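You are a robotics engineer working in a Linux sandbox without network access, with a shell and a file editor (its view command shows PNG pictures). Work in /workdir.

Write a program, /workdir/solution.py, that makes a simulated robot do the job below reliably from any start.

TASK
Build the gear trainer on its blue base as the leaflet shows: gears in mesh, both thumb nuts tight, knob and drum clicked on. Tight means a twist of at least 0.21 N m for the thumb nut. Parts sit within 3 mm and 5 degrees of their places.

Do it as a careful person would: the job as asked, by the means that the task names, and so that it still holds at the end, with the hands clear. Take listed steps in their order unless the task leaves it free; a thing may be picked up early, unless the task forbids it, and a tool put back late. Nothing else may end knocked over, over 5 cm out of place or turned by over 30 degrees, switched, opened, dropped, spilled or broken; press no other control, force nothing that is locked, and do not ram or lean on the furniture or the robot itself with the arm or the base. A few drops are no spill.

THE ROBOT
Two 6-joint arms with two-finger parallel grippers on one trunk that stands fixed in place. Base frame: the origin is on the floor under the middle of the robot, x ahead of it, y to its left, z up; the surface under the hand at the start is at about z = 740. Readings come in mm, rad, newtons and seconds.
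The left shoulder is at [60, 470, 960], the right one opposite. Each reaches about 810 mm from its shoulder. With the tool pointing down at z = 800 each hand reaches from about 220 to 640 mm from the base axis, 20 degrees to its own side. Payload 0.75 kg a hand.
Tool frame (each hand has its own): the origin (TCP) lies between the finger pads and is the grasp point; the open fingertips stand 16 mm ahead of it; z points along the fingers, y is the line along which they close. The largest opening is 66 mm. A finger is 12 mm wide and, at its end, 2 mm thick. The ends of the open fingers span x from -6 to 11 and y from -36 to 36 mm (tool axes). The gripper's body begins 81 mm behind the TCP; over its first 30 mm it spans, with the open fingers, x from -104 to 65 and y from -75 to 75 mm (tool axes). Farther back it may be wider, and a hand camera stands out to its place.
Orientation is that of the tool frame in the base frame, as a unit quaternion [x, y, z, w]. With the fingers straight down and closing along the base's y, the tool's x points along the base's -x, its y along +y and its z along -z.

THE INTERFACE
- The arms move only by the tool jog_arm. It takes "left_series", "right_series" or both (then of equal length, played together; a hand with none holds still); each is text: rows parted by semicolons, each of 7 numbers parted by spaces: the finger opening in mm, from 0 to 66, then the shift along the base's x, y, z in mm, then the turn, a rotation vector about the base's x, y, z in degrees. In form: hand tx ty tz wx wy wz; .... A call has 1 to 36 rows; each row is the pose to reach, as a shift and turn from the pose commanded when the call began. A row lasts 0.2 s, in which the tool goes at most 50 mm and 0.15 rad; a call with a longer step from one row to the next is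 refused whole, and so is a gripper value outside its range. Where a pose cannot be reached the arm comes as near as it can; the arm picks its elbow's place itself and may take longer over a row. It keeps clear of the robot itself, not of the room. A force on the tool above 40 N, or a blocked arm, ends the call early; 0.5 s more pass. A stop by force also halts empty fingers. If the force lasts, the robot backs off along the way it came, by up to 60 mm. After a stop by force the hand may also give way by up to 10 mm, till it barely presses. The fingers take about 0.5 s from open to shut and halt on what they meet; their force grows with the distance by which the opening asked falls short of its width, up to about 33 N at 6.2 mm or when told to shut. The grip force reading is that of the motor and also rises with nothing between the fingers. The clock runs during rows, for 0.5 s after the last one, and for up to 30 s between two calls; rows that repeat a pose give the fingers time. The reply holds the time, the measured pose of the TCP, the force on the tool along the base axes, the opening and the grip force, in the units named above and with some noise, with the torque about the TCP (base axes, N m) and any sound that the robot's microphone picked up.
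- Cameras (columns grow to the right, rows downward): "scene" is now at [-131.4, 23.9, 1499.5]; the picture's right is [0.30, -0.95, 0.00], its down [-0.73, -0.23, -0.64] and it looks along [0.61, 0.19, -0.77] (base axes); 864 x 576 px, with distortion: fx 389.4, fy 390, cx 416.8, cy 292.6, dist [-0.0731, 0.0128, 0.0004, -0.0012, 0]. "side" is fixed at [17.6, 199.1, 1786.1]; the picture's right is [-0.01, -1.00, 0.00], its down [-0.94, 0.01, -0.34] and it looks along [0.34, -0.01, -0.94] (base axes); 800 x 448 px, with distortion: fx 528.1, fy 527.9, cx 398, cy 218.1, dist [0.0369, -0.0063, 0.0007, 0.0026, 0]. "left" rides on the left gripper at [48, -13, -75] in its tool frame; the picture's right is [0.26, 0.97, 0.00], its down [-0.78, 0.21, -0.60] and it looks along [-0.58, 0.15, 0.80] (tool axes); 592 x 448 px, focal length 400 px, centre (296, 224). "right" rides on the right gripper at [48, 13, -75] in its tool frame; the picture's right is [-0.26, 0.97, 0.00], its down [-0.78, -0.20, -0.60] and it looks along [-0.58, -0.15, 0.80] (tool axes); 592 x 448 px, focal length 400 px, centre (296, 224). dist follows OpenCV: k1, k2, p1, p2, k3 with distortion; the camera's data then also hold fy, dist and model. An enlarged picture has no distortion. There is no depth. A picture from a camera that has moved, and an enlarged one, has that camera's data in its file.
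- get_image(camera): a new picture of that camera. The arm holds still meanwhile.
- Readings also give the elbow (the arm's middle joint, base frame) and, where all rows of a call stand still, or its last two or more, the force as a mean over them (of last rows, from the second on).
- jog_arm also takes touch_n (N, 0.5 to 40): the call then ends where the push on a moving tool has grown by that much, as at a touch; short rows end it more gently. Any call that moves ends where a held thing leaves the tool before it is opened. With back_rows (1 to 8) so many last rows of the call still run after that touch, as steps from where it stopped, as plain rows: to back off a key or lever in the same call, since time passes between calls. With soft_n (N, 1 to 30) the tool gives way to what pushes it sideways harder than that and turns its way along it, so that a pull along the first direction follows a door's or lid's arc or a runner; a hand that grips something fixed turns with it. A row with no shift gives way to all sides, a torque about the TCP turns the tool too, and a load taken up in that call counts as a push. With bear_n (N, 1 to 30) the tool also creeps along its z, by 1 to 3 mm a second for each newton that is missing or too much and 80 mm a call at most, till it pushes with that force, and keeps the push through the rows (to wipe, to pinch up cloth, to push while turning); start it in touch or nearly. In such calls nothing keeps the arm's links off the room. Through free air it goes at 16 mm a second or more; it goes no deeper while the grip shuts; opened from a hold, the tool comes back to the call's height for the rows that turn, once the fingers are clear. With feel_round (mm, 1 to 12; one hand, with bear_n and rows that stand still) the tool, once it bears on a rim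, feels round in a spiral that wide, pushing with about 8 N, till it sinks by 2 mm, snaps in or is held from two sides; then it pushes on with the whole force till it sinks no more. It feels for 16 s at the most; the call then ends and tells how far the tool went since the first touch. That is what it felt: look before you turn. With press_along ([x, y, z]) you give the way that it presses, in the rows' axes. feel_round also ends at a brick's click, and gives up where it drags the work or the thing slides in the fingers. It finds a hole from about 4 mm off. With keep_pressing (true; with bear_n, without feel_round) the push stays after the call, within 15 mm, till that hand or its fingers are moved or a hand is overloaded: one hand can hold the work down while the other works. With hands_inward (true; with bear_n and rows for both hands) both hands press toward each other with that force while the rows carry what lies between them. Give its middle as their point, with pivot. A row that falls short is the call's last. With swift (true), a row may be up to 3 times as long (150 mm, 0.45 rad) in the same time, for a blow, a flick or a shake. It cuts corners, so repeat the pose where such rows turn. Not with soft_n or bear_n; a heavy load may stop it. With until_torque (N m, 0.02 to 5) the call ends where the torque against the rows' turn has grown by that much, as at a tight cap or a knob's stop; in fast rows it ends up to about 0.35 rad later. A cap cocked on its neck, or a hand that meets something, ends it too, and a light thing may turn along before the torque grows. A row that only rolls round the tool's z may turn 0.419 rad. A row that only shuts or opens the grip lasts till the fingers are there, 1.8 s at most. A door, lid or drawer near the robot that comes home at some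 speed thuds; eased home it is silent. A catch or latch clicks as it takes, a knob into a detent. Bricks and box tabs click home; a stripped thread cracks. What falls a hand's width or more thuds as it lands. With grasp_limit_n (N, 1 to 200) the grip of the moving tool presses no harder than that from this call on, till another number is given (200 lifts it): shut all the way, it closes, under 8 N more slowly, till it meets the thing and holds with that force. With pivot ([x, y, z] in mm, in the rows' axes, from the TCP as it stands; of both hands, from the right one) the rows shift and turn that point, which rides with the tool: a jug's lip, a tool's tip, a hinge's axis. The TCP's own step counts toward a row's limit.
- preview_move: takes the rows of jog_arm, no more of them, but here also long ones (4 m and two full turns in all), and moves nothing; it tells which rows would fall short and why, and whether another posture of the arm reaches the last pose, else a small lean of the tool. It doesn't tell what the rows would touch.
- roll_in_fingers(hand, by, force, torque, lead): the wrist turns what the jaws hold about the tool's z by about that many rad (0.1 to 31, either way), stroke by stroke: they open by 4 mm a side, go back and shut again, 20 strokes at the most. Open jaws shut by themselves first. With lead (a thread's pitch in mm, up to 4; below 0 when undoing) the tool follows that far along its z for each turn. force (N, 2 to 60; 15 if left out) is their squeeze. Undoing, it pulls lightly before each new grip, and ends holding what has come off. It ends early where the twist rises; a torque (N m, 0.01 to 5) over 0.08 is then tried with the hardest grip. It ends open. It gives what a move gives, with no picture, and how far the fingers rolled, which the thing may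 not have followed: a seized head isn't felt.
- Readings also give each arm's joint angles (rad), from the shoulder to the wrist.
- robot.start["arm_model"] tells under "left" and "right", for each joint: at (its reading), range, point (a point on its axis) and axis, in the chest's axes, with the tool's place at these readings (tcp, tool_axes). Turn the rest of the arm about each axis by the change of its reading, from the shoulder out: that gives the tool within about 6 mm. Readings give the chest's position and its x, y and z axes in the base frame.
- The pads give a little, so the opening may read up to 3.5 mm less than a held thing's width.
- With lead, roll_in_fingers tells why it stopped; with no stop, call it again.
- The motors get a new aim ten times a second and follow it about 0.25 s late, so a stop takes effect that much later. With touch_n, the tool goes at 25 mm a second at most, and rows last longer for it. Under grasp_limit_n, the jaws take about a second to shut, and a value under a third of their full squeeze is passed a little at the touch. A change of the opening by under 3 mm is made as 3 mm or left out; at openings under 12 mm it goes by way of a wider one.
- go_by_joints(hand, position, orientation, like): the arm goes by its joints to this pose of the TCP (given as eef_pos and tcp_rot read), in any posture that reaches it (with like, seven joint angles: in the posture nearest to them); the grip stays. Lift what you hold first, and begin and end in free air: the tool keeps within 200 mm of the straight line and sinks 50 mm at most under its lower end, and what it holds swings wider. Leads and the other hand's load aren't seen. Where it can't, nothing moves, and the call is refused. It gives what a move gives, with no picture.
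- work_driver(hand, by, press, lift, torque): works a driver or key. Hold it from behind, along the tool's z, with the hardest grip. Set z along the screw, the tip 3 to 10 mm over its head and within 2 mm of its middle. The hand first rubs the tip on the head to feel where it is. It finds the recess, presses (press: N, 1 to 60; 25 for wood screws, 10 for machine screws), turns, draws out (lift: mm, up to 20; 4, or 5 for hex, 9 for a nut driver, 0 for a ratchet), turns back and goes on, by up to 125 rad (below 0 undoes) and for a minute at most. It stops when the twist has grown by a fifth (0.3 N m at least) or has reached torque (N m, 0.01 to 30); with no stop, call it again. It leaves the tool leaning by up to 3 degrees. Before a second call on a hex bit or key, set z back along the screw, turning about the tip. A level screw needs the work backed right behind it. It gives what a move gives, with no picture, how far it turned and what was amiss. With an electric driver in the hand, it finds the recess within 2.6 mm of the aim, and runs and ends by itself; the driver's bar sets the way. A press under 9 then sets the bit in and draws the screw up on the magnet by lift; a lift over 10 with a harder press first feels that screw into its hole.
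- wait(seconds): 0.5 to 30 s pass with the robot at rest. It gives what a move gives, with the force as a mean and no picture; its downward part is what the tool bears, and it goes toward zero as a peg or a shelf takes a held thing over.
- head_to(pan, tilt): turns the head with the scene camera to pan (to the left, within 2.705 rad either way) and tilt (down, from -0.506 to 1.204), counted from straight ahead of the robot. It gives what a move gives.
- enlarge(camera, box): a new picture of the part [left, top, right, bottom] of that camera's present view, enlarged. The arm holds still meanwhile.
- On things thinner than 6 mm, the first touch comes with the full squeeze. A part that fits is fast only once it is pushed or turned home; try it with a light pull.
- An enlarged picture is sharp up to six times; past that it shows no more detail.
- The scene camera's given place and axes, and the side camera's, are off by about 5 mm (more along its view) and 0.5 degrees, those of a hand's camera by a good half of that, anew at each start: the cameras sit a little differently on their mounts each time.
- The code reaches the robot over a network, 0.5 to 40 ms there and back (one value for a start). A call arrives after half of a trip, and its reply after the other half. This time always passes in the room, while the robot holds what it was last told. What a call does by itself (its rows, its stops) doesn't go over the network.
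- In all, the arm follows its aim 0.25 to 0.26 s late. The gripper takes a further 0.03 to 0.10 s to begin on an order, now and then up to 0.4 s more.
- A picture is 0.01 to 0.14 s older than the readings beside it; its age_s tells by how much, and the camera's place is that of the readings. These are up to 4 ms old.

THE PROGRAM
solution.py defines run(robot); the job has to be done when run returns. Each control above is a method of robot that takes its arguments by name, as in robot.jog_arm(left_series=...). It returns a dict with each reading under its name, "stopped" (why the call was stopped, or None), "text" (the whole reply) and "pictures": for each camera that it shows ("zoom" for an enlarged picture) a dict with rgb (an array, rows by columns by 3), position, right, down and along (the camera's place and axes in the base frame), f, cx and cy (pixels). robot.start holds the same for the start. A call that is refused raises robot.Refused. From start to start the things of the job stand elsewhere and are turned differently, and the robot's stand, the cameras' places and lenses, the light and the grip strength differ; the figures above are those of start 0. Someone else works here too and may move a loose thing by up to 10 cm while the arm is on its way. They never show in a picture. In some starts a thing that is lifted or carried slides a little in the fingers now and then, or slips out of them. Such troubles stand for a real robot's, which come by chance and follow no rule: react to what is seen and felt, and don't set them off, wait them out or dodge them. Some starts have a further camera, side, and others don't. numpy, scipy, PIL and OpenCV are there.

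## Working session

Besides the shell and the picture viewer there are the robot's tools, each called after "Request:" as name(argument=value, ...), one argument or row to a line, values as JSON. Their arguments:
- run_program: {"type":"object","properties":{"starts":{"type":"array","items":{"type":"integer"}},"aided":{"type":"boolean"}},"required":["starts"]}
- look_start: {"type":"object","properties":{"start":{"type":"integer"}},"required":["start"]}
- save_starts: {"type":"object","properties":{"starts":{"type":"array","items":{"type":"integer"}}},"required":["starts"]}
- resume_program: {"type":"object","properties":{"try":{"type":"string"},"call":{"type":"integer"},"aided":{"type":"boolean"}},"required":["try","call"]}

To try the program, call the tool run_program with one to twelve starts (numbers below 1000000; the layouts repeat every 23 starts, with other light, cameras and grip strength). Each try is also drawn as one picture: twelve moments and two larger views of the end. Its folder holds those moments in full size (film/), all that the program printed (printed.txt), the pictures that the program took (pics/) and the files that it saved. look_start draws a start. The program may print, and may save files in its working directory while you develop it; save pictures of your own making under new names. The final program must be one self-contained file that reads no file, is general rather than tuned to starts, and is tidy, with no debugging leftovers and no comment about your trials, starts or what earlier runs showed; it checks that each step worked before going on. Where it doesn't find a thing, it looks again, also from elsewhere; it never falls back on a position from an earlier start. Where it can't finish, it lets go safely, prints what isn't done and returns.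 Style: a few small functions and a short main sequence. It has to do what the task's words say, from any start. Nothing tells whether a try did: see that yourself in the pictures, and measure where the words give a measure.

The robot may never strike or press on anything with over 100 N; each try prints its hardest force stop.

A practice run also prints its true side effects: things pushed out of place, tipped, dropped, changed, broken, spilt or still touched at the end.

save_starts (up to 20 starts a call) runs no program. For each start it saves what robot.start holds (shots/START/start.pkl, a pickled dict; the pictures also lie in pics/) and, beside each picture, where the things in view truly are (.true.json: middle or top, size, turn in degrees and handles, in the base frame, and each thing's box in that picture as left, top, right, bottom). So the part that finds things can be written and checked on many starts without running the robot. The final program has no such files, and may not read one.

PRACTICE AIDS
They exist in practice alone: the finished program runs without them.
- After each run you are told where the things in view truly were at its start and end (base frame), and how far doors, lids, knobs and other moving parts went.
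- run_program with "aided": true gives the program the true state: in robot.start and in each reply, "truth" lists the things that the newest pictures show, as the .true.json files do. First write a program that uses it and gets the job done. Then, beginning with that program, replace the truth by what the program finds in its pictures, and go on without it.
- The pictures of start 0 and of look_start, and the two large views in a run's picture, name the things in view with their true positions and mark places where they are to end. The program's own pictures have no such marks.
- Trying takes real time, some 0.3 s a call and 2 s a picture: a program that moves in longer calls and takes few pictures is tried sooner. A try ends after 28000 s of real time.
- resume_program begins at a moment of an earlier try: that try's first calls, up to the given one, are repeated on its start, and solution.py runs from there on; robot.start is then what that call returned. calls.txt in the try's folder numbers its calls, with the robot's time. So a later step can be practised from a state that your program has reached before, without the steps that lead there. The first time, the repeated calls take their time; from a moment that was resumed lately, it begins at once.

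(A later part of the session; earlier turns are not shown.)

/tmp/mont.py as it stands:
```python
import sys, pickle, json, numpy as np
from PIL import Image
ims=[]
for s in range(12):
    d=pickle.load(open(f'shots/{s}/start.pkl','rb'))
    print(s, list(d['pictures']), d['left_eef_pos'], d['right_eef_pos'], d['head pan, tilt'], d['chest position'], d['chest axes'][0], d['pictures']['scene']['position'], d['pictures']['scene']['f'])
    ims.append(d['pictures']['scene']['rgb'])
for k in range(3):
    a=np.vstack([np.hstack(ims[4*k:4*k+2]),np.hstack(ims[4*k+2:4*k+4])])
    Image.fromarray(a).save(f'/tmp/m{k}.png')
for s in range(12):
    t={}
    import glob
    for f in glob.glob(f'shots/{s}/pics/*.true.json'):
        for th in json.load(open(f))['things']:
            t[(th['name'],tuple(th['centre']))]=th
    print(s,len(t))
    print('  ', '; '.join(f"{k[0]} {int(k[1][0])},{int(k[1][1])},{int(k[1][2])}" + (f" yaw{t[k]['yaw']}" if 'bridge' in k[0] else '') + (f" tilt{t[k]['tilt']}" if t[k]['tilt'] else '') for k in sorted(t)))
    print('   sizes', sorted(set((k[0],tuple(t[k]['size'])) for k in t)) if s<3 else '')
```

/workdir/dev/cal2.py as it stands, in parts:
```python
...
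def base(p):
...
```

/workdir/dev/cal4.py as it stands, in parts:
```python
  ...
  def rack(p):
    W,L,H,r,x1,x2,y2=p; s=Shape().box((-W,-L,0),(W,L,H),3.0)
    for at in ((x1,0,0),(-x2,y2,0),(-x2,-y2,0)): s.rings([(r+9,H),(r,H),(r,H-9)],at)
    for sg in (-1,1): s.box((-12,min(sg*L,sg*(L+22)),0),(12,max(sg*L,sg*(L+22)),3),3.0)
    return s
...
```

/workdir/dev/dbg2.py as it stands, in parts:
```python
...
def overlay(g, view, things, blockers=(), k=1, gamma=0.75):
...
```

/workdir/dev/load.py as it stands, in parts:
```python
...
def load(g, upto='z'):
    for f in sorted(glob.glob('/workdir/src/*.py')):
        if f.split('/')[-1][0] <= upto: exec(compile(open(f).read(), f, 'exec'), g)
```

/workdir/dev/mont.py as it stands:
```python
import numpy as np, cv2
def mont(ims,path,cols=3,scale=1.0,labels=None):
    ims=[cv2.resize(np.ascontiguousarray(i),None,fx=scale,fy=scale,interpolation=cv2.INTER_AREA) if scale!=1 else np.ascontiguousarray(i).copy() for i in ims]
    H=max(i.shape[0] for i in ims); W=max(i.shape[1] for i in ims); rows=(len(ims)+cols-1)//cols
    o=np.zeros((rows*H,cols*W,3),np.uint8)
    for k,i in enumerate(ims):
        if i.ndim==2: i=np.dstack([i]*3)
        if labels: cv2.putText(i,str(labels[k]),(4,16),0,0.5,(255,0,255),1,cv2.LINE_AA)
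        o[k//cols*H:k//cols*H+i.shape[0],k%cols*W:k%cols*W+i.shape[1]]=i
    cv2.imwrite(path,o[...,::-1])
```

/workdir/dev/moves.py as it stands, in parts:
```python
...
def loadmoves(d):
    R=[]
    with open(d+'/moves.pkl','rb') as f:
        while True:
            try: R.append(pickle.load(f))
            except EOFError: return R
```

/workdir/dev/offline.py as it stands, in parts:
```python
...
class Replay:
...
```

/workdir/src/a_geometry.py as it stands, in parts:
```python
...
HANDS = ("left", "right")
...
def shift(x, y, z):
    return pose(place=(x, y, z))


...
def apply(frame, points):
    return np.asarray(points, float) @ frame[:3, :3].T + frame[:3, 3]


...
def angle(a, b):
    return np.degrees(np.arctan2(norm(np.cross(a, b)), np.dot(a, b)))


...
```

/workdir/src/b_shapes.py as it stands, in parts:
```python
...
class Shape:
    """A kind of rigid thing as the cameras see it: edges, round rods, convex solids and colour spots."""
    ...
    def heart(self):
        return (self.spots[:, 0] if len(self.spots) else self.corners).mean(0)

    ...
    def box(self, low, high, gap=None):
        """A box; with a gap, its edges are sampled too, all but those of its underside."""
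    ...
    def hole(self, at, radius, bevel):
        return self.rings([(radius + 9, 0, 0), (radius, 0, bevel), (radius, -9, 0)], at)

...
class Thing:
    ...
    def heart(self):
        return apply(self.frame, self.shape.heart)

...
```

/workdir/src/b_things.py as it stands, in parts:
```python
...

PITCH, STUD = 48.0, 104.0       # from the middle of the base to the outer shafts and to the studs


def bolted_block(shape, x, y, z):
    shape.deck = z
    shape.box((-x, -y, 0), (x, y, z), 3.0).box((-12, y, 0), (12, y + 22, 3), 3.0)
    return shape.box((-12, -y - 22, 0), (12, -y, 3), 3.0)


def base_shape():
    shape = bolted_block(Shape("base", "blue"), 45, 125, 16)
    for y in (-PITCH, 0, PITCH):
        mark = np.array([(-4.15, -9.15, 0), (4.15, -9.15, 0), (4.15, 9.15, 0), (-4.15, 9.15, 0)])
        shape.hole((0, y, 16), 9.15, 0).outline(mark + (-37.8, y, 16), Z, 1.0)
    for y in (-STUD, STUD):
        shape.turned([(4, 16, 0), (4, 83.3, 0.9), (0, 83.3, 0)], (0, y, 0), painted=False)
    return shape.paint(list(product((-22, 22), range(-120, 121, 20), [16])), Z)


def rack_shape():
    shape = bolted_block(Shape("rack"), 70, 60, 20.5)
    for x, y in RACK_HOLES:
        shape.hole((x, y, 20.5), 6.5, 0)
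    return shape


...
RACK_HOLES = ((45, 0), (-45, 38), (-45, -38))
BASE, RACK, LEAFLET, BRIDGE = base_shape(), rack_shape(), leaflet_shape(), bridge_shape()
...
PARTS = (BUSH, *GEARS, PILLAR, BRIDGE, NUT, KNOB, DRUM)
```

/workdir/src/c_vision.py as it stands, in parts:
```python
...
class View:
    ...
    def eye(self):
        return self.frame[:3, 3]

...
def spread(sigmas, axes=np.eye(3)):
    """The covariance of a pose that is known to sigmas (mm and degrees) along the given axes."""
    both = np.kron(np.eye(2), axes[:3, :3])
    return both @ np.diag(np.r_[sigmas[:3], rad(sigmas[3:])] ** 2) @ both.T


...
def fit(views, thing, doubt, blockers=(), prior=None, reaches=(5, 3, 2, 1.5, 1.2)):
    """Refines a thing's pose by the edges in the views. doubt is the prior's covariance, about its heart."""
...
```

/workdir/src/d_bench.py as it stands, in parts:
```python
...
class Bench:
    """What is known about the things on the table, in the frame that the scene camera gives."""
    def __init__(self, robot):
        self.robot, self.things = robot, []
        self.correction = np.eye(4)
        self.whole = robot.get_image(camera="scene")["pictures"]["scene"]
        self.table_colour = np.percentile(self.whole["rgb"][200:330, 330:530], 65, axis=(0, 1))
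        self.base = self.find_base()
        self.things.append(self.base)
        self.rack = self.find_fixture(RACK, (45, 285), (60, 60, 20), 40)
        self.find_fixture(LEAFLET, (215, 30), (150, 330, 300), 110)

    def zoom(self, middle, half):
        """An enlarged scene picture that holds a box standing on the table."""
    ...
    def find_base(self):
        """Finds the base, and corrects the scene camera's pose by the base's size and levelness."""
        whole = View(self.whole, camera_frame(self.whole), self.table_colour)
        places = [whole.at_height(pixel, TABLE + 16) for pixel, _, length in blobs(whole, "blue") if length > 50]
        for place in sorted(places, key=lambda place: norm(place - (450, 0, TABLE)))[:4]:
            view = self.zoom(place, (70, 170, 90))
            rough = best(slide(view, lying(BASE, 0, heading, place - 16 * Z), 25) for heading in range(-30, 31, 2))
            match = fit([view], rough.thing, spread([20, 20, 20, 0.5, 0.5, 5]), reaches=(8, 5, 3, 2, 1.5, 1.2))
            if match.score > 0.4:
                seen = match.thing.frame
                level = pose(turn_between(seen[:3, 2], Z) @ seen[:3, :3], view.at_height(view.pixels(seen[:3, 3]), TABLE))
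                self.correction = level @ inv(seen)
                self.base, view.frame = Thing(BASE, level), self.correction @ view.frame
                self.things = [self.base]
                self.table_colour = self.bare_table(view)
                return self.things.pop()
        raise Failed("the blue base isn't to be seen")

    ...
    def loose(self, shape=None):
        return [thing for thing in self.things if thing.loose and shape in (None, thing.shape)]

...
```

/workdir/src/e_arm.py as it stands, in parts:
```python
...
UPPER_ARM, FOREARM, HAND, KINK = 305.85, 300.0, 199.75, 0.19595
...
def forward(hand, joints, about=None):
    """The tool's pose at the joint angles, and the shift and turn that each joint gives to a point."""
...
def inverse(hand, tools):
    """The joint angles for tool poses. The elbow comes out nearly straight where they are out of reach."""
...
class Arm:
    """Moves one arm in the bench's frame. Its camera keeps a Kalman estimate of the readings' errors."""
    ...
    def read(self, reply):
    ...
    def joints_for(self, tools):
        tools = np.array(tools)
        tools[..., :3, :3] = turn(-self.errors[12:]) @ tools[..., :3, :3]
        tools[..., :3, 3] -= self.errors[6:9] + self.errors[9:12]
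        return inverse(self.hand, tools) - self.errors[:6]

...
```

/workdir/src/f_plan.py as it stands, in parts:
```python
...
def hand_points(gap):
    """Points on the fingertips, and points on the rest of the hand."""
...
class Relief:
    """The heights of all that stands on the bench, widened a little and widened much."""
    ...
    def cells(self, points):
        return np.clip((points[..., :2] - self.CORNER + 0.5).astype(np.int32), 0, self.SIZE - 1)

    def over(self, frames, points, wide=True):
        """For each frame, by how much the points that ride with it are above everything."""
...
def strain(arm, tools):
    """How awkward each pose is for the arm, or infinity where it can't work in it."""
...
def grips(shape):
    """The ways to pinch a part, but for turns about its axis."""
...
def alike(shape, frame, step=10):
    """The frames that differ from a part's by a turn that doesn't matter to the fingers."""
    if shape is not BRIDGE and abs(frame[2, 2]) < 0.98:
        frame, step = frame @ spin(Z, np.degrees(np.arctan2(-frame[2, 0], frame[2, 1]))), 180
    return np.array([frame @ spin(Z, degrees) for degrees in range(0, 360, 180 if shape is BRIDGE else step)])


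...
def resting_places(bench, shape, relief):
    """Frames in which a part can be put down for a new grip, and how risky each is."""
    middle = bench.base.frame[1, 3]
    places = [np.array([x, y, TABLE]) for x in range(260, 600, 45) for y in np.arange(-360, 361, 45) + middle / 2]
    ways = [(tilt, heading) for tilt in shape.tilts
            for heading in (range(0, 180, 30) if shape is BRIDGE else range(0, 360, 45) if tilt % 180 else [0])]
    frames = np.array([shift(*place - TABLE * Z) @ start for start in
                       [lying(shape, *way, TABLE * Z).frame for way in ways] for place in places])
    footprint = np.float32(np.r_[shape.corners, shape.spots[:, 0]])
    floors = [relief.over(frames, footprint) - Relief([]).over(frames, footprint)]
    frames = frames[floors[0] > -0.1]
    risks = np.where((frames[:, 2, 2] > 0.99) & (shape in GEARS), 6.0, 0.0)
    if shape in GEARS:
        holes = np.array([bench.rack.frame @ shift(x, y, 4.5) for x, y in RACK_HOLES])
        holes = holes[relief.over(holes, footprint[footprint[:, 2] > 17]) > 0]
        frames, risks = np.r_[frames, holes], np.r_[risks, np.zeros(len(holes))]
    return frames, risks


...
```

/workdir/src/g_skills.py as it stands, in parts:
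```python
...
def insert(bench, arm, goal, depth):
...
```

View /workdir/start0/pics/000_scene.png

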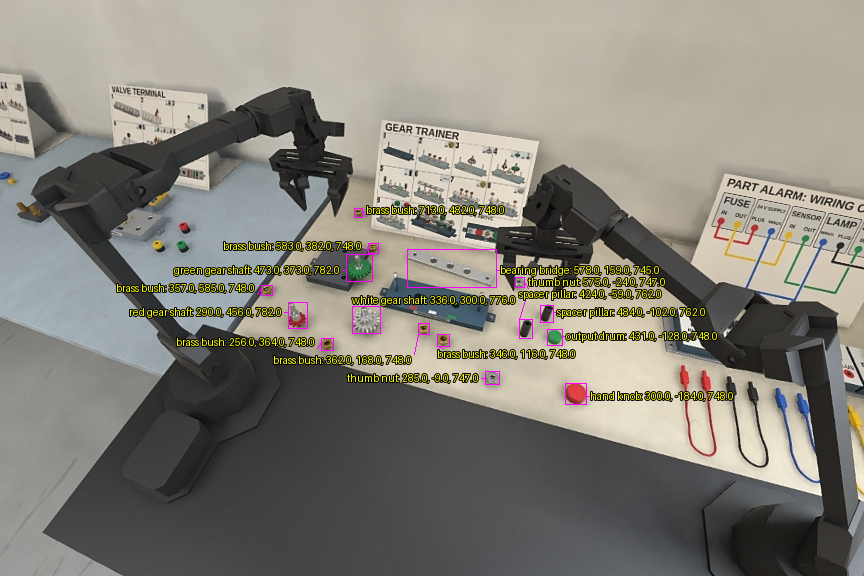

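View /workdir/runs/014_start2/film.png

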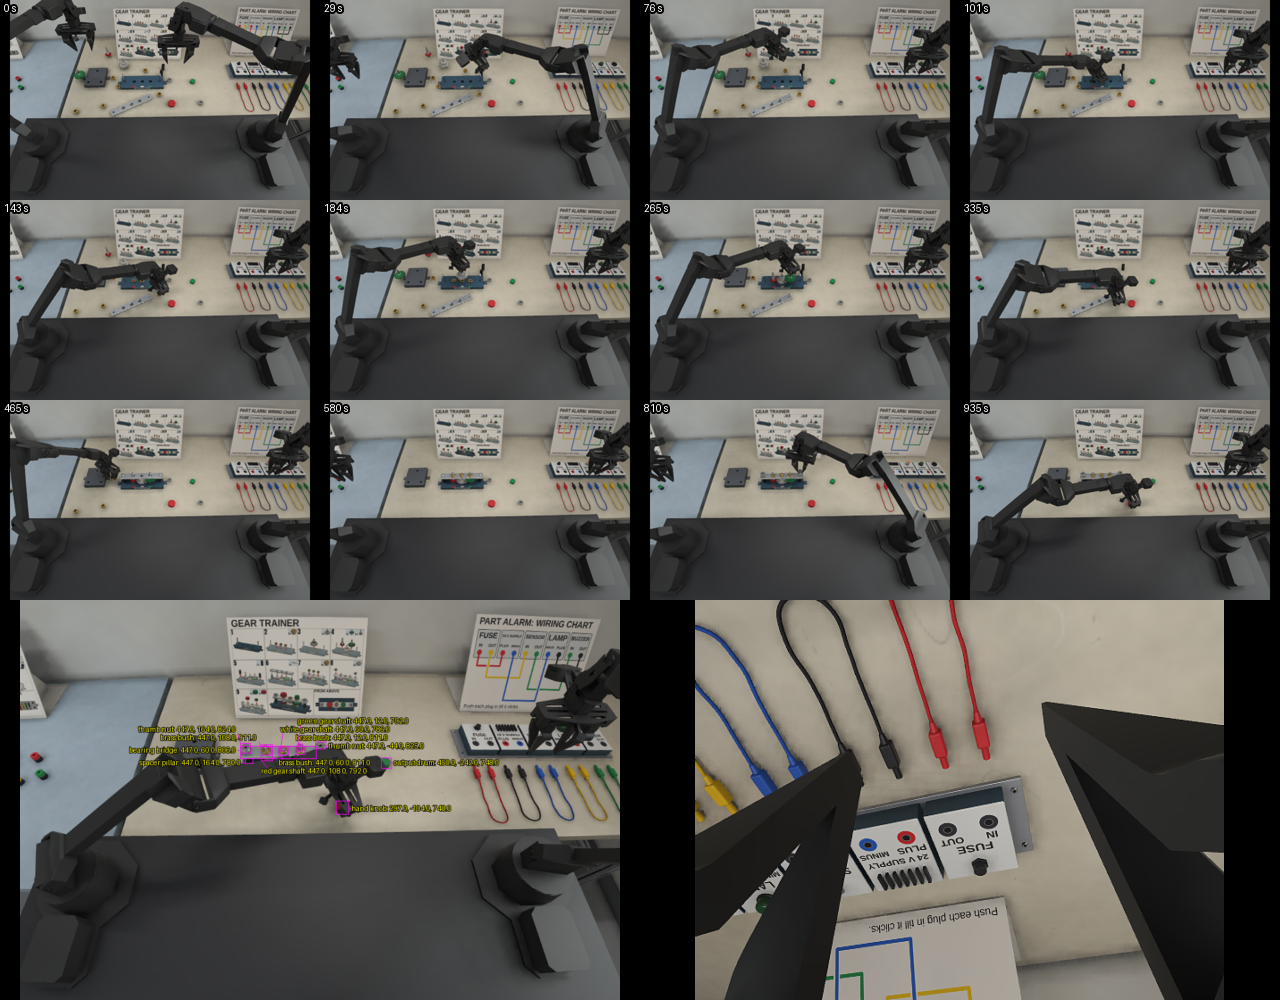

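```bash
cd /workdir && sed -n 380,400p runs/014_start2/calls.txt | cut -c1-300; ls runs/014_start2 | grep -v ^ov; cat runs/014_start2/printed.txt | head -50; ls pics old shots
```

```text
380 647.7 s get_image
381 649.4 s jog_arm
382 649.4 s get_image
383 650.7 s jog_arm
384 651.8 s jog_arm
385 653.0 s jog_arm
386 654.3 s jog_arm
387 655.7 s jog_arm
388 656.8 s jog_arm
389 656.9 s get_image
390 658.1 s jog_arm
391 720.4 s roll_in_fingers
392 720.5 s get_image
393 767.9 s roll_in_fingers
394 767.9 s get_image
395 769.1 s jog_arm
396 771.3 s jog_arm
397 773.1 s jog_arm
398 773.1 s get_image
399 779.1 s jog_arm
400 784.4 s jog_arm
calls.txt
film
film.png
log.txt
moves.pkl
pics
printed.txt
solution.py
CRASH
old:
src_v0

pics:

shots:
0
1
10
11
2
3
4
5
6
7
8
9
```

```bash
cd /workdir && cat dev/load.py; cat > /tmp/fit.py <<'E'
import sys; sys.path.insert(0,'/workdir/dev')
from load import *; load(globals(),'e'); from moves import loadmoves
from scipy.optimize import minimize
np.set_printoptions(linewidth=200,suppress=True,precision=1)
seqs=[]
for d in ('013_start0','014_start0','014_start2','015_start2'):
    try: R=loadmoves('/workdir/runs/'+d)
    except Exception as e: print(d,e); continue
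    for h in HANDS:
        S=[r for r in R if r[0]==h]
        if d=='014_start2':
            k=[i for i,r in enumerate(S) if r[9]=='thumb nut']; S=S[:k[0]] if k else S
        seqs.append(S); print(d,h,len(S))
def feats(h,q):
    T,J=forward(h,q,apply(forward(h,q)[0],[0,0,-110]))
    return -J[2]/1000   # moment arms of the hand's weight (m)
for j in range(6):
    A=[];b=[]
    for k,S in enumerate(seqs):
        for r in S:
            h,before,tq,aim,act,hd,free=r[:7]
            if not free or abs(act[j]-before[j])<0.002 or np.sign(act[j]-before[j])!=hd[j]: continue
            rad_=(UPPER_ARM*np.sin(act[1]+KINK)+FOREARM*np.sin(act[1]+act[2]))/1000
            A.append(np.r_[hd[j],hd[j]*(rad_-.45),feats(h,act)[j],np.eye(len(seqs))[k]]); b.append((aim[j]-act[j])*1000)
    A=np.array(A);b=np.array(b); w=np.ones(len(b))
    for it in range(8):
        x=np.linalg.lstsq(A*w[:,None],b*w,rcond=None)[0]; e=b-A@x; s=1.48*np.median(abs(e)); w=1/np.sqrt(1+(e/(2*s))**2)
    print('q',j+1,len(b),'play,playR,grav',x[:3],'const',x[3:],'sd',round(s,1))
E
python /tmp/fit.py
```

```text
import glob, sys, pickle
def load(g, upto='z'):
    for f in sorted(glob.glob('/workdir/src/*.py')):
        if f.split('/')[-1][0] <= upto: exec(compile(open(f).read(), f, 'exec'), g)
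013_start0 [Errno 2] No such file or directory: '/workdir/runs/013_start0/moves.pkl'
014_start0 left 6
014_start0 right 5
014_start2 left 170
014_start2 right 41
015_start2 left 3
015_start2 right 1
q 1 91 play,playR,grav [ 2.1 -6.5  0. ] const [0.8 2.6 1.1 1.2 2.1 4.8] sd 1.3
q 2 147 play,playR,grav [ 16.2  11.3 -70. ] const [18.3 30.1 23.3 27.1 22.   0. ] sd 3.7
q 3 142 play,playR,grav [  6.9 -25.   34.6] const [ -7.4   3.8 -11.2 -10.9 -10.1  -3.5] sd 6.6
q 4 127 play,playR,grav [   1.3   -2.6 -221.7] const [  1.2 -10.1  -1.5  -4.7  -2.6  -7.3] sd 2.4
q 5 158 play,playR,grav [  2.5  -7.6 106.7] const [-14.2 -36.8 -15.2 -20.3 -13.4 -25.8] sd 4.9
q 6 109 play,playR,grav [ 1.5 -7.2  0. ] const [ 3.9 16.   4.7 10.4  6.6 11.6] sd 3.7
```

```bash
cd /workdir && python - <<'E'
import json
for n in range(12):
    T=json.load(open(f'shots/{n}/pics/000_scene.true.json'))
    if n==0:
        print({k:v for k,v in T.items() if k!='things'})
        for t in T['things']: print(t)
    print(n,[(t['name'][:5],t['centre'],t.get('tilt')) for t in T['things'] if 'gear' in t['name']])
E
cat dev/dbg2.py dev/ov.py
```

```text
{'time_s': 0.0}
{'name': 'brass bush', 'centre': [346.0, 116.0, 748.0], 'size': [26.0, 26.0, 17.0], 'yaw': -64.0, 'tilt': 0, 'foot_top_z': [740.0, 757.0], 'box': [437, 334, 449, 346]}
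{'name': 'brass bush', 'centre': [357.0, 585.0, 748.0], 'size': [26.0, 26.0, 17.0], 'yaw': 105.0, 'tilt': 0, 'foot_top_z': [740.0, 757.0], 'box': [261, 285, 272, 295]}
{'name': 'brass bush', 'centre': [256.0, 364.0, 748.0], 'size': [26.0, 26.0, 17.0], 'yaw': -83.0, 'tilt': 0, 'foot_top_z': [740.0, 757.0], 'box': [321, 338, 333, 350]}
{'name': 'brass bush', 'centre': [583.0, 382.0, 748.0], 'size': [26.0, 26.0, 17.0], 'yaw': 131.0, 'tilt': 0, 'foot_top_z': [740.0, 757.0], 'box': [368, 243, 378, 253]}
{'name': 'brass bush', 'centre': [362.0, 168.0, 748.0], 'size': [26.0, 26.0, 17.0], 'yaw': 103.0, 'tilt': 0, 'foot_top_z': [740.0, 757.0], 'box': [418, 323, 429, 334]}
{'name': 'brass bush', 'centre': [713.0, 482.0, 748.0], 'size': [26.0, 26.0, 17.0], 'yaw': -30.0, 'tilt': 0, 'foot_top_z': [740.0, 757.0], 'box': [354, 208, 362, 217]}
{'name': 'red gear shaft', 'centre': [290.0, 456.0, 782.0], 'size': [41.0, 41.0, 85.0], 'yaw': -151.0, 'tilt': 0, 'foot_top_z': [740.0, 825.0], 'box': [288, 302, 307, 328]}
{'name': 'white gear shaft', 'centre': [336.0, 300.0, 776.0], 'size': [65.0, 65.0, 72.0], 'yaw': 109.0, 'tilt': 0, 'foot_top_z': [740.0, 812.0], 'box': [352, 306, 380, 333]}
{'name': 'green gear shaft', 'centre': [473.0, 373.0, 782.0], 'size': [65.0, 65.0, 85.0], 'yaw': -105.0, 'tilt': 0, 'foot_top_z': [740.0, 825.0], 'box': [346, 254, 372, 281]}
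{'name': 'bearing bridge', 'centre': [578.0, 159.0, 745.0], 'size': [240.0, 36.0, 10.0], 'yaw': -98.0, 'tilt': 0, 'foot_top_z': [740.0, 750.0], 'box': [407, 249, 496, 287]}
{'name': 'spacer pillar', 'centre': [484.0, -102.0, 762.0], 'size': [20.0, 20.0, 43.0], 'yaw': -17.0, 'tilt': 0, 'foot_top_z': [740.0, 783.0], 'box': [540, 305, 553, 322]}
{'name': 'spacer pillar', 'centre': [424.0, -59.0, 762.0], 'size': [20.0, 20.0, 43.0], 'yaw': 155.0, 'tilt': 0, 'foot_top_z': [740.0, 783.0], 'box': [519, 319, 532, 338]}
{'name': 'thumb nut', 'centre': [285.0, -9.0, 747.0], 'size': [28.0, 28.0, 14.0], 'yaw': -87.0, 'tilt': 0, 'foot_top_z': [740.0, 754.0], 'box': [485, 371, 499, 384]}
{'name': 'thumb nut', 'centre': [575.0, -24.0, 747.0], 'size': [28.0, 28.0, 14.0], 'yaw': -147.0, 'tilt': 0, 'foot_top_z': [740.0, 754.0], 'box': [515, 277, 524, 287]}
{'name': 'hand knob', 'centre': [300.0, -184.0, 748.0], 'size': [42.0, 42.0, 17.0], 'yaw': 111.0, 'tilt': 0, 'foot_top_z': [740.0, 757.0], 'box': [565, 383, 586, 404]}
{'name': 'output drum', 'centre': [431.0, -128.0, 748.0], 'size': [32.0, 32.0, 17.0], 'yaw': 168.0, 'tilt': 0, 'foot_top_z': [740.0, 757.0], 'box': [547, 329, 562, 345]}
0 [('red g', [290.0, 456.0, 782.0], 0), ('white', [336.0, 300.0, 776.0], 0), ('green', [473.0, 373.0, 782.0], 0)]
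1 [('red g', [315.0, 160.0, 756.0], 104), ('white', [314.0, 336.0, 776.0], 0), ('green', [573.0, 140.0, 782.0], 0)]
2 [('red g', [683.0, 296.0, 782.0], 0), ('white', [585.0, 180.0, 776.0], 0), ('green', [491.0, 439.0, 782.0], 0)]
3 [('red g', [384.0, 244.0, 782.0], 0), ('white', [576.0, 112.0, 776.0], 0), ('green', [483.0, 442.0, 782.0], 0)]
4 [('red g', [536.0, 4.0, 756.0], 104), ('white', [616.0, 176.0, 772.0], 36), ('green', [446.0, 234.0, 770.0], 52)]
5 [('red g', [557.0, 101.0, 782.0], 0), ('white', [434.0, 32.0, 776.0], 0), ('green', [494.0, 393.0, 782.0], 0)]
6 [('red g', [374.0, 392.0, 782.0], 0), ('white', [574.0, 103.0, 776.0], 0), ('green', [586.0, 198.0, 782.0], 0)]
7 [('red g', [577.0, 95.0, 782.0], 0), ('white', [378.0, 161.0, 776.0], 0), ('green', [457.0, 269.0, 782.0], 0)]
8 [('red g', [524.0, 220.0, 782.0], 0), ('white', [605.0, 344.0, 772.0], 36), ('green', [434.0, 244.0, 770.0], 52)]
9 [('red g', [492.0, 222.0, 765.0], 76), ('white', [547.0, 388.0, 776.0], 0), ('green', [349.0, 395.0, 782.0], 0)]
10 [('red g', [561.0, -88.0, 782.0], 0), ('white', [654.0, 44.0, 776.0], 0), ('green', [384.0, -5.0, 770.0], 52)]
11 [('red g', [314.0, -244.0, 782.0], 0), ('white', [653.0, 128.0, 772.0], 36), ('green', [449.0, 117.0, 782.0], 0)]
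import cv2, numpy as np
def overlay(g, view, things, blockers=(), k=1, gamma=0.75):
    a=(255*(view.rgb/255)**gamma).astype(np.uint8)
    if k!=1: a=cv2.resize(a,None,fx=k,fy=k,interpolation=cv2.INTER_CUBIC)
    cols=[(255,0,255),(0,255,255),(255,255,0),(255,128,0)]
    for i,t in enumerate(things):
        e=g['contour'](view,t,[b for b in blockers if b.shape is not t.shape or np.abs(b.frame-t.frame)[:3,3].max()>8])
        if len(e):
            for u,v in view.pixels(g['apply'](t.frame,e[:,0])):
                cv2.circle(a,(int(((u+.5)*k-.5)*16),int(((v+.5)*k-.5)*16)),10,cols[i%4],-1,cv2.LINE_AA,4)
    return a
import sys,cv2; sys.path.insert(0,'/workdir/dev'); from mont import mont
# ov.py RUN n n n ... -> /tmp/a.png
import glob
d=glob.glob(f'/workdir/runs/{sys.argv[1]}*')[0]; ns=sys.argv[2:]
mont([cv2.imread(f'{d}/ov{int(n):03d}.jpg')[...,::-1] for n in ns],'/tmp/a.png',min(3,len(ns)) if len(ns)!=4 else 2,1.0 if len(ns)<=4 else 0.8,ns)
```

```bash
cd /workdir && python - <<'E'
import re
p='src/b_things.py'; s=open(p).read()
s=s.replace('''PITCH, STUD = 48.0, 104.0       # from the middle of the base to the outer shafts and to the studs
''','''PITCH, STUD = 48.0, 104.0       # from the middle of the base to the outer shafts and to the studs
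PLATE = 18.0                    # the height of the base
''')
s=s.replace('''    shape.box((-x, -y, 0), (x, y, z), 3.0).box((-12, y, 0), (12, y + 22, 3), 3.0)
    return shape.box((-12, -y - 22, 0), (12, -y, 3), 3.0)''','''    shape.box((-x, -y, 0), (x, y, z), 3.0).box((-12, y, 0), (12, y + 22, 5), 3.0)
    return shape.box((-12, -y - 22, 0), (12, -y, 5), 3.0)''')
s=s.replace('45, 125, 16)','45, 125, PLATE)').replace('(0, y, 16), 9.15','(0, y, PLATE), 9.15').replace('(-37.8, y, 16)','(-37.8, y, PLATE)')
s=s.replace('[(4, 16, 0), (4, 83.3, 0.9), (0, 83.3, 0)]','[(4, PLATE, 0), (4, 85.3, 0.9), (0, 85.3, 0)]').replace('range(-120, 121, 20), [16]','range(-120, 121, 20), [PLATE]')
open(p,'w').write(s)
p='src/d_bench.py'; s=open(p).read()
s=s.replace('TABLE + 16','TABLE + PLATE').replace('place - 16 * Z','place - PLATE * Z')
open(p,'w').write(s)
E
cat > /tmp/rk.py <<'E'
import sys; sys.argv=['x','d']; sys.path.insert(0,'/workdir/dev')
from offline import *
from mont import mont
ims=[]
for n in range(12):
    b=Bench(Replay(n)); v=b.zoom(b.rack.heart,(100,100,20)); out=[]
    for H in (18,20,22,24):
        sh=bolted_block(Shape("rack"),70,60,H)
        for x,y in RACK_HOLES: sh.hole((x,y,H),6.5,0)
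        m=fit([v],Thing(sh,b.rack.frame),spread([6,6,.05,.05,.05,8]),[b.base]); out.append(m.score)
    print(n,(inv(b.base.frame)@b.rack.frame)[:3,3],np.array(out)*100)
    if n in (0,3): ims.append(overlay(globals(),v,[b.rack,b.base]))
mont(ims,'/tmp/a.png',2,1.0,['a','b'])
E
python /tmp/rk.py
```

```text
0 [ 46.5 285.8   0.1] [64.1 67.8 69.  66.2]
1 [ 46.2 285.6   0.1] [68.5 74.8 80.1 73.3]
2 [ 46.3 285.9   0.2] [66.1 72.  79.2 71.6]
3 [ 46.4 285.6   0.1] [69.8 75.3 80.9 73.6]
4 [ 46.1 284.8   0. ] [67.4 75.8 77.1 65.6]
5 [ 46.4 285.4  -0. ] [68.9 74.3 78.6 69.2]
6 [ 46.3 285.7   0.1] [68.6 75.5 81.4 73.9]
7 [ 46.3 285.4   0.1] [62.4 67.9 72.1 63.3]
8 [ 46.6 285.7   0.1] [69.7 74.7 76.4 71.5]
9 [ 46.4 285.7   0. ] [64.3 69.9 71.3 64.3]
10 [ 46.3 284.8   0.1] [71.6 75.3 80.  75.9]
11 [ 46.3 285.1  -0. ] [60.9 65.1 68.5 62.4]
```

```bash
cd /workdir && sed -i 's/70, 60, 20.5)/70, 60, 22)/; s/(x, y, 20.5), 6.5/(x, y, 22), 6.5/' src/b_things.py && sed -i 's/shift(x, y, 4.5)/shift(x, y, 6)/' src/f_plan.py && sed -i 's/(RACK, (45, 285), (60, 60, 20), 40)/(RACK, (46, 285), (60, 60, 20), 40)/' src/d_bench.py && python dev/offline.py d && sed -i 's/^STEPS=.*/STEPS=[(BUSH,y,9) for y in (0,48,-48)]+[(WHITE,0,10),(RED,48,10),(GREEN,-48,10),(PILLAR,104,18),(PILLAR,-104,18),(BRIDGE,0,61)]+[(BUSH,y,62) for y in (0,48,-48)]+[(NUT,104,71),(NUT,-104,71),(KNOB,48,82),(DRUM,-48,82)]/' dev/planoff.py && python dev/planoff.py
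```

```text
0 0.9s 4.3s found 16 missing [] offset [ 5.6 -2.1  0.2] min score 0.62
1 0.8s 8.0s found 16 missing [] offset [-7.4 -2.   0.3] min score 0.52
2 0.8s 16.5s found 16 missing [] offset [11.3 -3.3  0.3] min score 0.55
     red gear [698.6 291.  782.1] [ 4.4 -1.7 -0.2] 0 0 0.73
     green gear [507.  435.6 781.7] [ 4.8 -0.1 -0.6] 0 0 0.67
     drum [ 456.6 -245.2  748.5] [-4.7  0.1  0.2] 0 0 0.61
     thumb nut [ 307.3 -267.3  747. ] [-4.   1.  -0.3] 0 0 0.64
3 0.8s 3.9s found 16 missing [] offset [3.8 3.2 0.5] min score 0.62
4 0.9s 10.1s found 16 missing [] offset [10.5 -4.7  0.5] min score 0.45
     white gear [627.5 170.9 772.3] [ 1.  -0.5 -0.2] 35 36 0.45
5 0.9s 3.5s found 16 missing [] offset [-4.4 -5.9  0.2] min score 0.63
6 0.9s 4.6s found 16 missing [] offset [5.5 8.  0.5] min score 0.57
7 0.8s 5.3s found 16 missing [] offset [13.9 -8.5  0.5] min score 0.59
8 0.8s 7.7s found 16 missing [] offset [12.8 -0.3  0.5] min score 0.51
9 0.8s 6.7s found 16 missing [] offset [-6.7  5.9  0.5] min score 0.56
10 0.7s 7.7s found 16 missing [] offset [ 4.9 -1.7  0.5] min score 0.63
11 0.8s 6.8s found 16 missing [] offset [-17.8   9.3   0.5] min score 0.45
     bush [369.4 196.  748.5] [-5.8 -0.3  0. ] 0 0 0.76
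     bush [291.5 213.4 748.5] [-5.6 -1.9  0. ] 0 0 0.73
     knob [ 380.1 -436.9  748.5] [ 5.  -0.2 -0. ] 0 0 0.56
     green gear [426.3 126.7 782.5] [-4.9  0.4  0.1] 0 0 0.66
     bridge [ 536.7 -439.4  745.1] [ 4.5  2.3 -0.4] 0 0 0.76
     thumb nut [ 609.2 -365.2  747. ] [ 4.1  2.5 -0.5] 0 0 0.69
     white gear [630.5 141.3 772.4] [-4.6  4.  -0.1] 37 36 0.45
0 [452. 158.] [ 6. -2.] 6s thumb:r40(14)>[260. -56.]t0>l0(0)
1 [439.  58.] [-8. -2.] 9s red g:l100(16)>[305. 389.]t76>l-30(5) pilla:l40(7) thumb:FAIL[532.  32. 747.]0
2 [458.  56.] [11. -3.] 7s pilla:r-10(11)>[305. -17.]t0>l0(0) thumb:r0(10)>[305. -17.]t0>l0(0)
3 [451.  63.] [5. 4.] 5s pilla:r0(10)>[305. -13.]t0>l0(0) bridg:r31/y8r7(11n)
4 [ 457. -145.] [10. -3.] 10s white:l60(8) red g:FAIL[546.  17. 760.]104 green:l50(12)>[440.  18.]t52>r-10(2) bush:l10(10)>[305.  18.]t0>r0(0)
5 [492.   4.] [-5. -5.] 7s pilla:r0(10)>[305.   2.]t0>l-10(0) thumb:r0(11)>[305.   2.]t0>l0(1)
6 [452.  68.] [6. 7.] 9s pilla:r0(10)>[305. -11.]t0>l0(0) thumb:r-10(10)>[350.  34.]t0>l0(0) thumb:r-10(12)>[305. -56.]t0>r0(2)
7 [510.   1.] [12. -8.] 7s pilla:FAIL[648.  11. 761.]0 thumb:r0(11)>[305.   1.]t0>l0(1)
8 [459.  60.] [12. -0.] 8s pilla:l50(8) thumb:l-20(12)>[305. -15.]t0>l0(0) thumb:r40(18)>[ 395. -285.]t0>r0(2)
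9 [490.  16.] [-7.  5.] 6s pilla:FAIL[623. -10. 761.]0 thumb:r0(11)>[305.   8.]t0>l0(1)
10 [ 452. -241.] [ 5. -2.] 8s white:l50(15)>[350.  59.]t36>r20(1) bush:l0(10)>[305.  14.]t0>r0(0)
11 [ 480. -179.] [-13.  12.] 9s white:l70(15)>[305.  45.]t36>r20(1) bush:l0(10)>[260.   0.]t0>r0(0) bush:l0(10)>[260.   0.]t0>r0(0)
```

```bash
cd /workdir && cat > dev/why.py <<'E'
import sys; sys.path.insert(0,'/workdir/dev')
from load import *; load(globals(),'f'); import time, json
np.set_printoptions(linewidth=200,suppress=True,precision=0)
def note(*a,**k): pass
class B: pass
SH={s.name:s for s in (*PARTS,BASE,RACK,LEAFLET)}
def setup(n):
    b=B(); b.things=[Thing(SH[a],f,l) for a,f,l in pickle.load(open(f'/tmp/bench{n}.pkl','rb'))]; b.base,b.rack=b.things[:2]
    r=B(); r.start=pickle.load(open(f'/workdir/shots/{n}/start.pkl','rb')); arms=[Arm(r,h) for h in HANDS]
    u=[t for t in json.load(open(f'/workdir/shots/{n}/pics/000_scene.true.json'))['things'] if 'bridge' in t['name']]
    for a in arms: a.errors[6:8]=([t for t in b.things if t.shape is BRIDGE][0].frame[:2,3]-u[0]['centre'][:2]) if u else 0
    return b,arms
if __name__=='__main__':
  for n,xy in ((7,(648,11)),(9,(623,-10)),(4,(546,17)),(1,(532,32))):
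    b,arms=setup(n); t=min(b.loose() if 0 else b.things,key=lambda t:norm(t.heart[:2]-xy)); R=Relief(b.things); print(n,t.shape.name,t.heart,t.frame[:3,2]*100,'base',b.base.heart)
    rows=[]
    for arm in arms:
        for g in grips(t.shape):
            T=alike(t.shape,t.frame)@g.tool; c=np.where(abs(T[:,2,1])<0.2,strain(arm,T),np.inf)
            for Tk,ck in zip(T,c):
                if np.isfinite(ck):
                    tips,rest=hand_points(round(g.width+9)); P=apply(Tk,rest); ce=R.cells(P); d=P[:,2]-R.maps[1][ce[:,0],ce[:,1]]; k=d.argmin()
                    rows.append((min(R.over([Tk],tips,False)[0],d[k]-3),ck,arm.hand,angle(Tk[:3,2],-Z),Tk[2,0],R.over([Tk],tips,False)[0],rest[k],P[k],(arm.joints_for(Tk)[2]-KINK)))
    rows.sort(key=lambda r:-r[0]); print(len(rows))
    for r in rows[:6]: print('   room %.0f cost %.0f %s lean %.0f camup %.1f tips %.0f'%r[:6],r[6],r[7],'bend %.2f'%r[8])
E
python dev/why.py
```

```text
7 pillar [648.  11. 761.] [ -0.  -0. 100.] base [510.   1. 758.]
4
   room -29 cost 5 left lean 50 camup 0.8 tips 25 [-38.   0. -81.] [585.  86. 799.] bend 0.66
   room -59 cost 7 left lean 50 camup -0.8 tips 25 [ 65.  15. -58.] [586.  83. 769.] bend 0.66
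   room -59 cost 7 left lean 50 camup -0.8 tips 25 [ 65.  30. -58.] [582.  84. 769.] bend 0.64
   room -64 cost 7 left lean 50 camup 0.8 tips 25 [-104.  -12. -105.] [517. 102. 764.] bend 0.68
9 pillar [623. -10. 761.] [ -0.   0. 100.] base [490.  16. 758.]
5
   room 8 cost 7 right lean 50 camup -0.8 tips 25 [ 65.  30. -58.] [540. -62. 769.] bend 0.65
   room 8 cost 7 right lean 50 camup -0.8 tips 25 [ 65.  30. -58.] [532. -47. 769.] bend 0.69
   room 8 cost 7 right lean 50 camup -0.8 tips 25 [ 65.  30. -58.] [527. -31. 769.] bend 0.66
   room -7 cost 5 right lean 50 camup 0.8 tips 25 [-104.  -25.  -90.] [ 509. -107.  754.] bend 0.68
   room -74 cost 6 right lean 50 camup 0.8 tips 25 [-104.    0.  -90.] [495. -84. 754.] bend 0.70
4 red gear [546.  17. 760.] [  8. -97. -25.] base [ 457. -145.  758.]
5
   room -19 cost 2 left lean 36 camup 0.6 tips -19 [-10. -17.  -8.] [562.  23. 763.] bend 0.60
   room -20 cost 4 left lean 46 camup -0.7 tips -20 [13. 17. -8.] [562.  22. 761.] bend 0.73
   room -21 cost 2 left lean 46 camup 0.7 tips -21 [-10.  17.  -8.] [529.  21. 759.] bend 0.75
   room -24 cost 5 left lean 56 camup -0.8 tips -21 [13. 17. -8.] [562.  22. 757.] bend 0.82
   room -43 cost 3 left lean 56 camup 0.8 tips -23 [-104.  -25.  -90.] [560. 145. 723.] bend 0.84
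1 thumb nut [532.  32. 747.] [  0.   0. 100.] base [439.  58. 758.]
87
   room 4 cost 2 left lean 30 camup -0.5 tips 4 [ 2. 21. -8.] [528.  53. 768.] bend 0.73
   room 4 cost 1 left lean 30 camup 0.5 tips 4 [-15.  38. -24.] [492.  -0. 772.] bend 0.77
   room 4 cost 2 left lean 20 camup -0.3 tips 4 [ 2. 21. -8.] [535.  53. 769.] bend 0.50
   room 4 cost 3 left lean 20 camup 0.3 tips 4 [  8. -21.  -8.] [537.  52. 770.] bend 0.57
   room 4 cost 2 left lean 30 camup -0.5 tips 4 [ 17. -38. -24.] [492.   6. 775.] bend 0.81
   room 4 cost 2 left lean 30 camup 0.5 tips 4 [-15.  30. -24.] [490.  15. 772.] bend 0.85
```

```bash
cd /workdir && cat > /tmp/w.py <<'E'
import sys; sys.path.insert(0,'/workdir/dev')
from why import *
np.set_printoptions(precision=2)
b,arms=setup(4); t=min(b.things,key=lambda t:norm(t.heart[:2]-(546,17)))
for arm in arms:
  for g in grips(t.shape):
    T=alike(t.shape,t.frame)@g.tool
    for Tk,q,c in zip(T,arm.joints_for(T),strain(arm,T)):
        if q[2]-KINK>0.15 and Tk[2,2]<-0.3: print(arm.hand,g.width,Tk[:3,3].round(),Tk[:3,2],q,round(c,1))
E
python /tmp/w.py
```

```text
left 12 [550. -25. 754.] [ 0.08 -0.91 -0.41] [ 0.59  1.26  0.88  1.51  0.79 -1.96] inf
left 12 [550. -25. 755.] [ 0.07 -0.82 -0.56] [ 0.61  1.23  0.82  1.19  0.75 -1.65] inf
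left 12 [550. -27. 757.] [ 0.06 -0.71 -0.7 ] [ 0.64  1.24  0.69  0.83  0.81 -1.31] inf
left 12 [550. -23. 754.] [ 0.05 -0.58 -0.81] [0.67 1.32 0.44 0.53 0.98 2.12] inf
left 12 [549. -22. 752.] [ 0.06 -0.71 -0.7 ] [0.64 1.23 0.72 0.85 0.79 1.8 ] inf
left 12 [549. -22. 750.] [ 0.07 -0.82 -0.56] [0.61 1.23 0.84 1.2  0.75 1.46] inf
left 12 [549. -22. 748.] [ 0.08 -0.91 -0.41] [0.59 1.27 0.88 1.52 0.8  1.17] inf
left 20 [547.   7. 762.] [ 0.08 -0.91 -0.41] [ 0.54  1.16  1.06  1.57  0.83 -2.08] inf
left 20 [547.   6. 763.] [ 0.07 -0.82 -0.56] [ 0.57  1.12  1.02  1.27  0.76 -1.8 ] 5.5
left 20 [547.   5. 765.] [ 0.06 -0.71 -0.7 ] [ 0.6   1.11  0.92  0.92  0.77 -1.46] 4.2
left 20 [547.   3. 766.] [ 0.05 -0.58 -0.81] [ 0.64  1.15  0.75  0.6   0.89 -1.15] inf
left 20 [547.   1. 767.] [ 0.04 -0.43 -0.9 ] [ 0.68  1.31  0.37  0.35  1.16 -0.89] inf
left 20 [547.   7. 764.] [ 0.04 -0.43 -0.9 ] [0.67 1.26 0.49 0.36 1.1  2.21] inf
left 20 [547.   9. 762.] [ 0.05 -0.58 -0.81] [0.63 1.14 0.79 0.61 0.87 1.97] 2.3
left 20 [547.  10. 760.] [ 0.06 -0.71 -0.7 ] [0.6  1.11 0.95 0.94 0.76 1.65] 2.5
left 20 [547.  10. 758.] [ 0.07 -0.82 -0.56] [0.56 1.12 1.03 1.28 0.76 1.32] 3.3
left 20 [547.  10. 756.] [ 0.08 -0.91 -0.41] [0.54 1.17 1.06 1.57 0.83 1.05] inf
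right 12 [551. -39. 757.] [-0.04  0.41 -0.91] [0.63 1.3  0.41 0.38 1.22 2.01] inf
right 12 [551. -40. 756.] [-0.05  0.56 -0.83] [0.58 1.2  0.68 0.61 1.04 1.8 ] inf
right 12 [551. -41. 754.] [-0.06  0.7  -0.72] [0.54 1.18 0.81 0.87 0.97 1.57] inf
right 12 [551. -42. 752.] [-0.07  0.81 -0.58] [0.5  1.2  0.87 1.13 0.97 1.34] inf
right 12 [551. -42. 749.] [-0.08  0.9  -0.43] [0.47 1.25 0.88 1.35 1.03 1.16] inf
right 12 [551. -39. 756.] [-0.08  0.9  -0.43] [ 0.47  1.24  0.88  1.35  1.03 -1.97] inf
right 12 [551. -38. 757.] [-0.07  0.81 -0.58] [ 0.51  1.19  0.87  1.12  0.97 -1.78] inf
right 12 [551. -36. 759.] [-0.06  0.7  -0.72] [ 0.55  1.18  0.79  0.86  0.97 -1.55] inf
right 12 [550. -34. 760.] [-0.05  0.56 -0.83] [ 0.59  1.21  0.65  0.6   1.05 -1.31] inf
right 20 [548. -10. 763.] [-0.05  0.56 -0.83] [0.62 1.32 0.41 0.56 1.14 1.94] inf
right 20 [548. -11. 762.] [-0.06  0.7  -0.72] [0.58 1.24 0.65 0.82 1.   1.69] inf
right 20 [549. -12. 759.] [-0.07  0.81 -0.58] [0.55 1.25 0.75 1.09 0.97 1.45] inf
right 20 [549. -12. 757.] [-0.08  0.9  -0.43] [0.52 1.29 0.77 1.33 1.   1.25] inf
right 20 [548.  -9. 763.] [-0.08  0.9  -0.43] [ 0.52  1.28  0.77  1.32  1.   -1.88] inf
right 20 [548.  -8. 765.] [-0.07  0.81 -0.58] [ 0.55  1.24  0.74  1.08  0.97 -1.67] inf
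right 20 [548.  -6. 766.] [-0.06  0.7  -0.72] [ 0.59  1.25  0.62  0.81  1.01 -1.42] inf
```

```bash
cd /workdir && python dev/ov.py 014_start2 172 173 162 164 160 171
```

```text
(no output)
```

View /tmp/a.png

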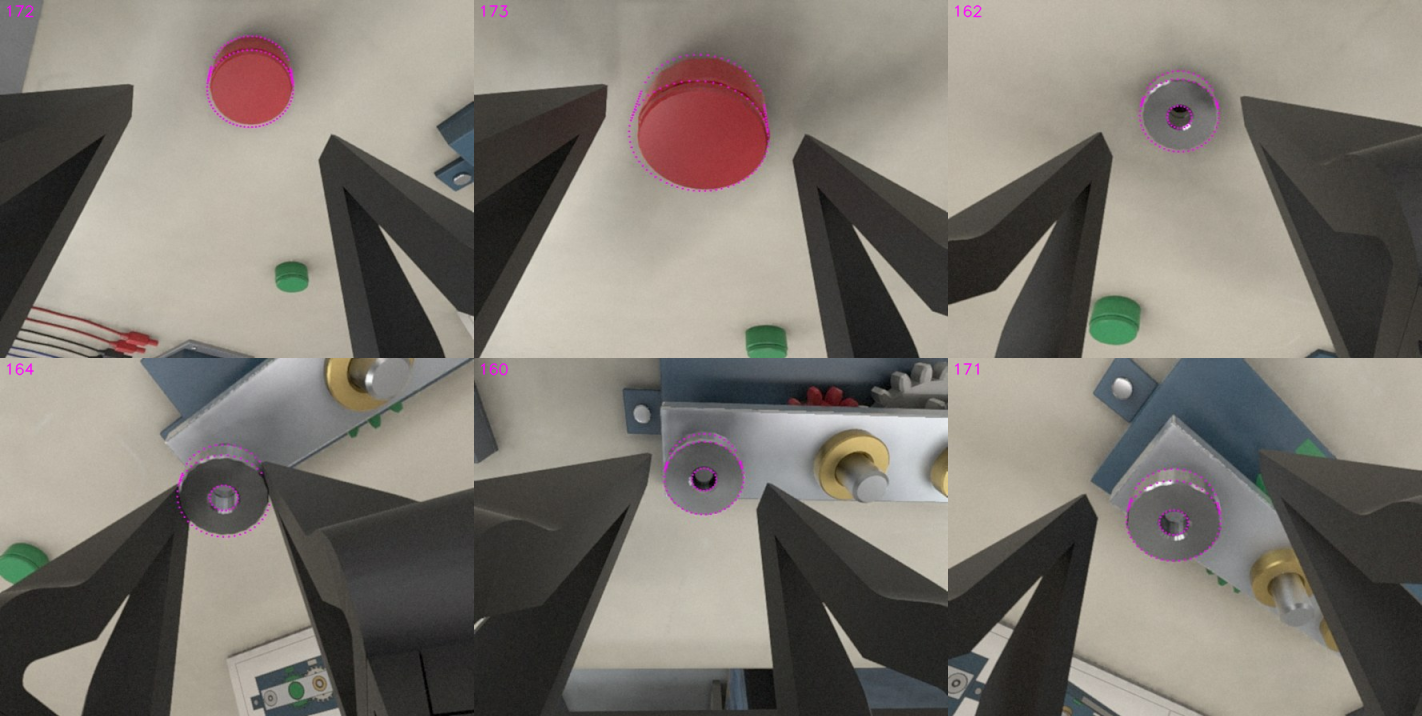

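```bash
cd /workdir && cat > dev/sagfit.py <<'E'
import sys; sys.path.insert(0,'/workdir/dev')
from load import *; load(globals(),'e'); from moves import loadmoves
from scipy.optimize import least_squares
np.set_printoptions(linewidth=200,suppress=True,precision=1)
seqs=[]
for d in sys.argv[1:]:
    R=loadmoves('/workdir/runs/'+d)
    for h in HANDS:
        S=[r for r in R if r[0]==h]
        k=[i for i,r in enumerate(S) if r[9]=='thumb nut']; S=S[:k[0]] if k else S
        S=[r for r in S if r[6]]
        seqs.append((h,S)); print(d,h,len(S))
D=[]
for h,S in seqs:
    act=np.array([r[4] for r in S]); bef=np.array([r[1] for r in S]); hd=np.array([r[5] for r in S])
    G=np.array([-forward(h,q,apply(forward(h,q)[0],[0,0,-110]))[1][2]/1000 for q in act])
    D.append((h,np.array([forward(h,r[3])[0] for r in S]),act,hd,(abs(act-bef)>0.002)&(np.sign(act-bef)==hd),G))
def res(x,split=False):
    out=[]
    for k,(h,A,act,hd,ok,G) in enumerate(D):
        lead=(inverse(h,shift(*x[19+3*k:22+3*k])@A)-act)*1000
        model=hd*x[:6]+G*x[6:12]+x[12:18]*(0,1,1,0,1,0)*CONST; model[:,1]+=hd[:,1]*x[18]*(G[:,1]-.45)
        out.append(np.where(ok,lead-model,np.nan))
    e=np.concatenate(out)
    return e if split else np.r_[np.nan_to_num(e/(1.5,3,6,2.5,4,3.5)).ravel(),x[:19]*1e-3]
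for CONST in (0,1):
    x=least_squares(res,np.zeros(19+3*len(D)),loss='soft_l1').x
    print('play',x[:6],'grav',x[6:12],'const',x[12:18],'playR',x[18]); print(x[19:].reshape(-1,3)); print('sd',1.48*np.nanmedian(abs(res(x,True)),0))
E
python dev/sagfit.py 014_start0 014_start2 015_start2
```

```text
014_start0 left 6
014_start0 right 5
014_start2 left 126
014_start2 right 33
015_start2 left 3
015_start2 right 1
play [ 1.8 12.9  5.1  1.   2.2  0.4] grav [   0.   -41.2  -26.8 -180.9   64.3   -0. ] const [-0. -0. -0. -0. -0.  0.] playR 31.914765558476283
[[ 0.7 -0.1  5.2]
 [ 2.9 -2.7 12.4]
 [ 0.5  0.4  6.2]
 [ 0.8 -0.7  8.3]
 [-0.2  0.5  5.1]
 [-0.4 -0.9  7.8]]
sd [1.9 3.1 4.  3.6 4.8 6.3]
play [ 1.7 12.   5.1  1.   2.5  0.5] grav [   0.   -52.1  -41.  -158.5   28.4   -0. ] const [-0.   4.9  0.9  0.   5.3 -0. ] playR 39.48216707311673
[[ 1.  -0.2  6.4]
 [ 2.9 -2.7 13.9]
 [ 0.7  0.3  7.4]
 [ 1.  -0.5  9.7]
 [ 0.1  0.8  6.1]
 [-0.6 -0.8  9.2]]
sd [1.7 3.  4.1 3.6 4.8 6.2]
```

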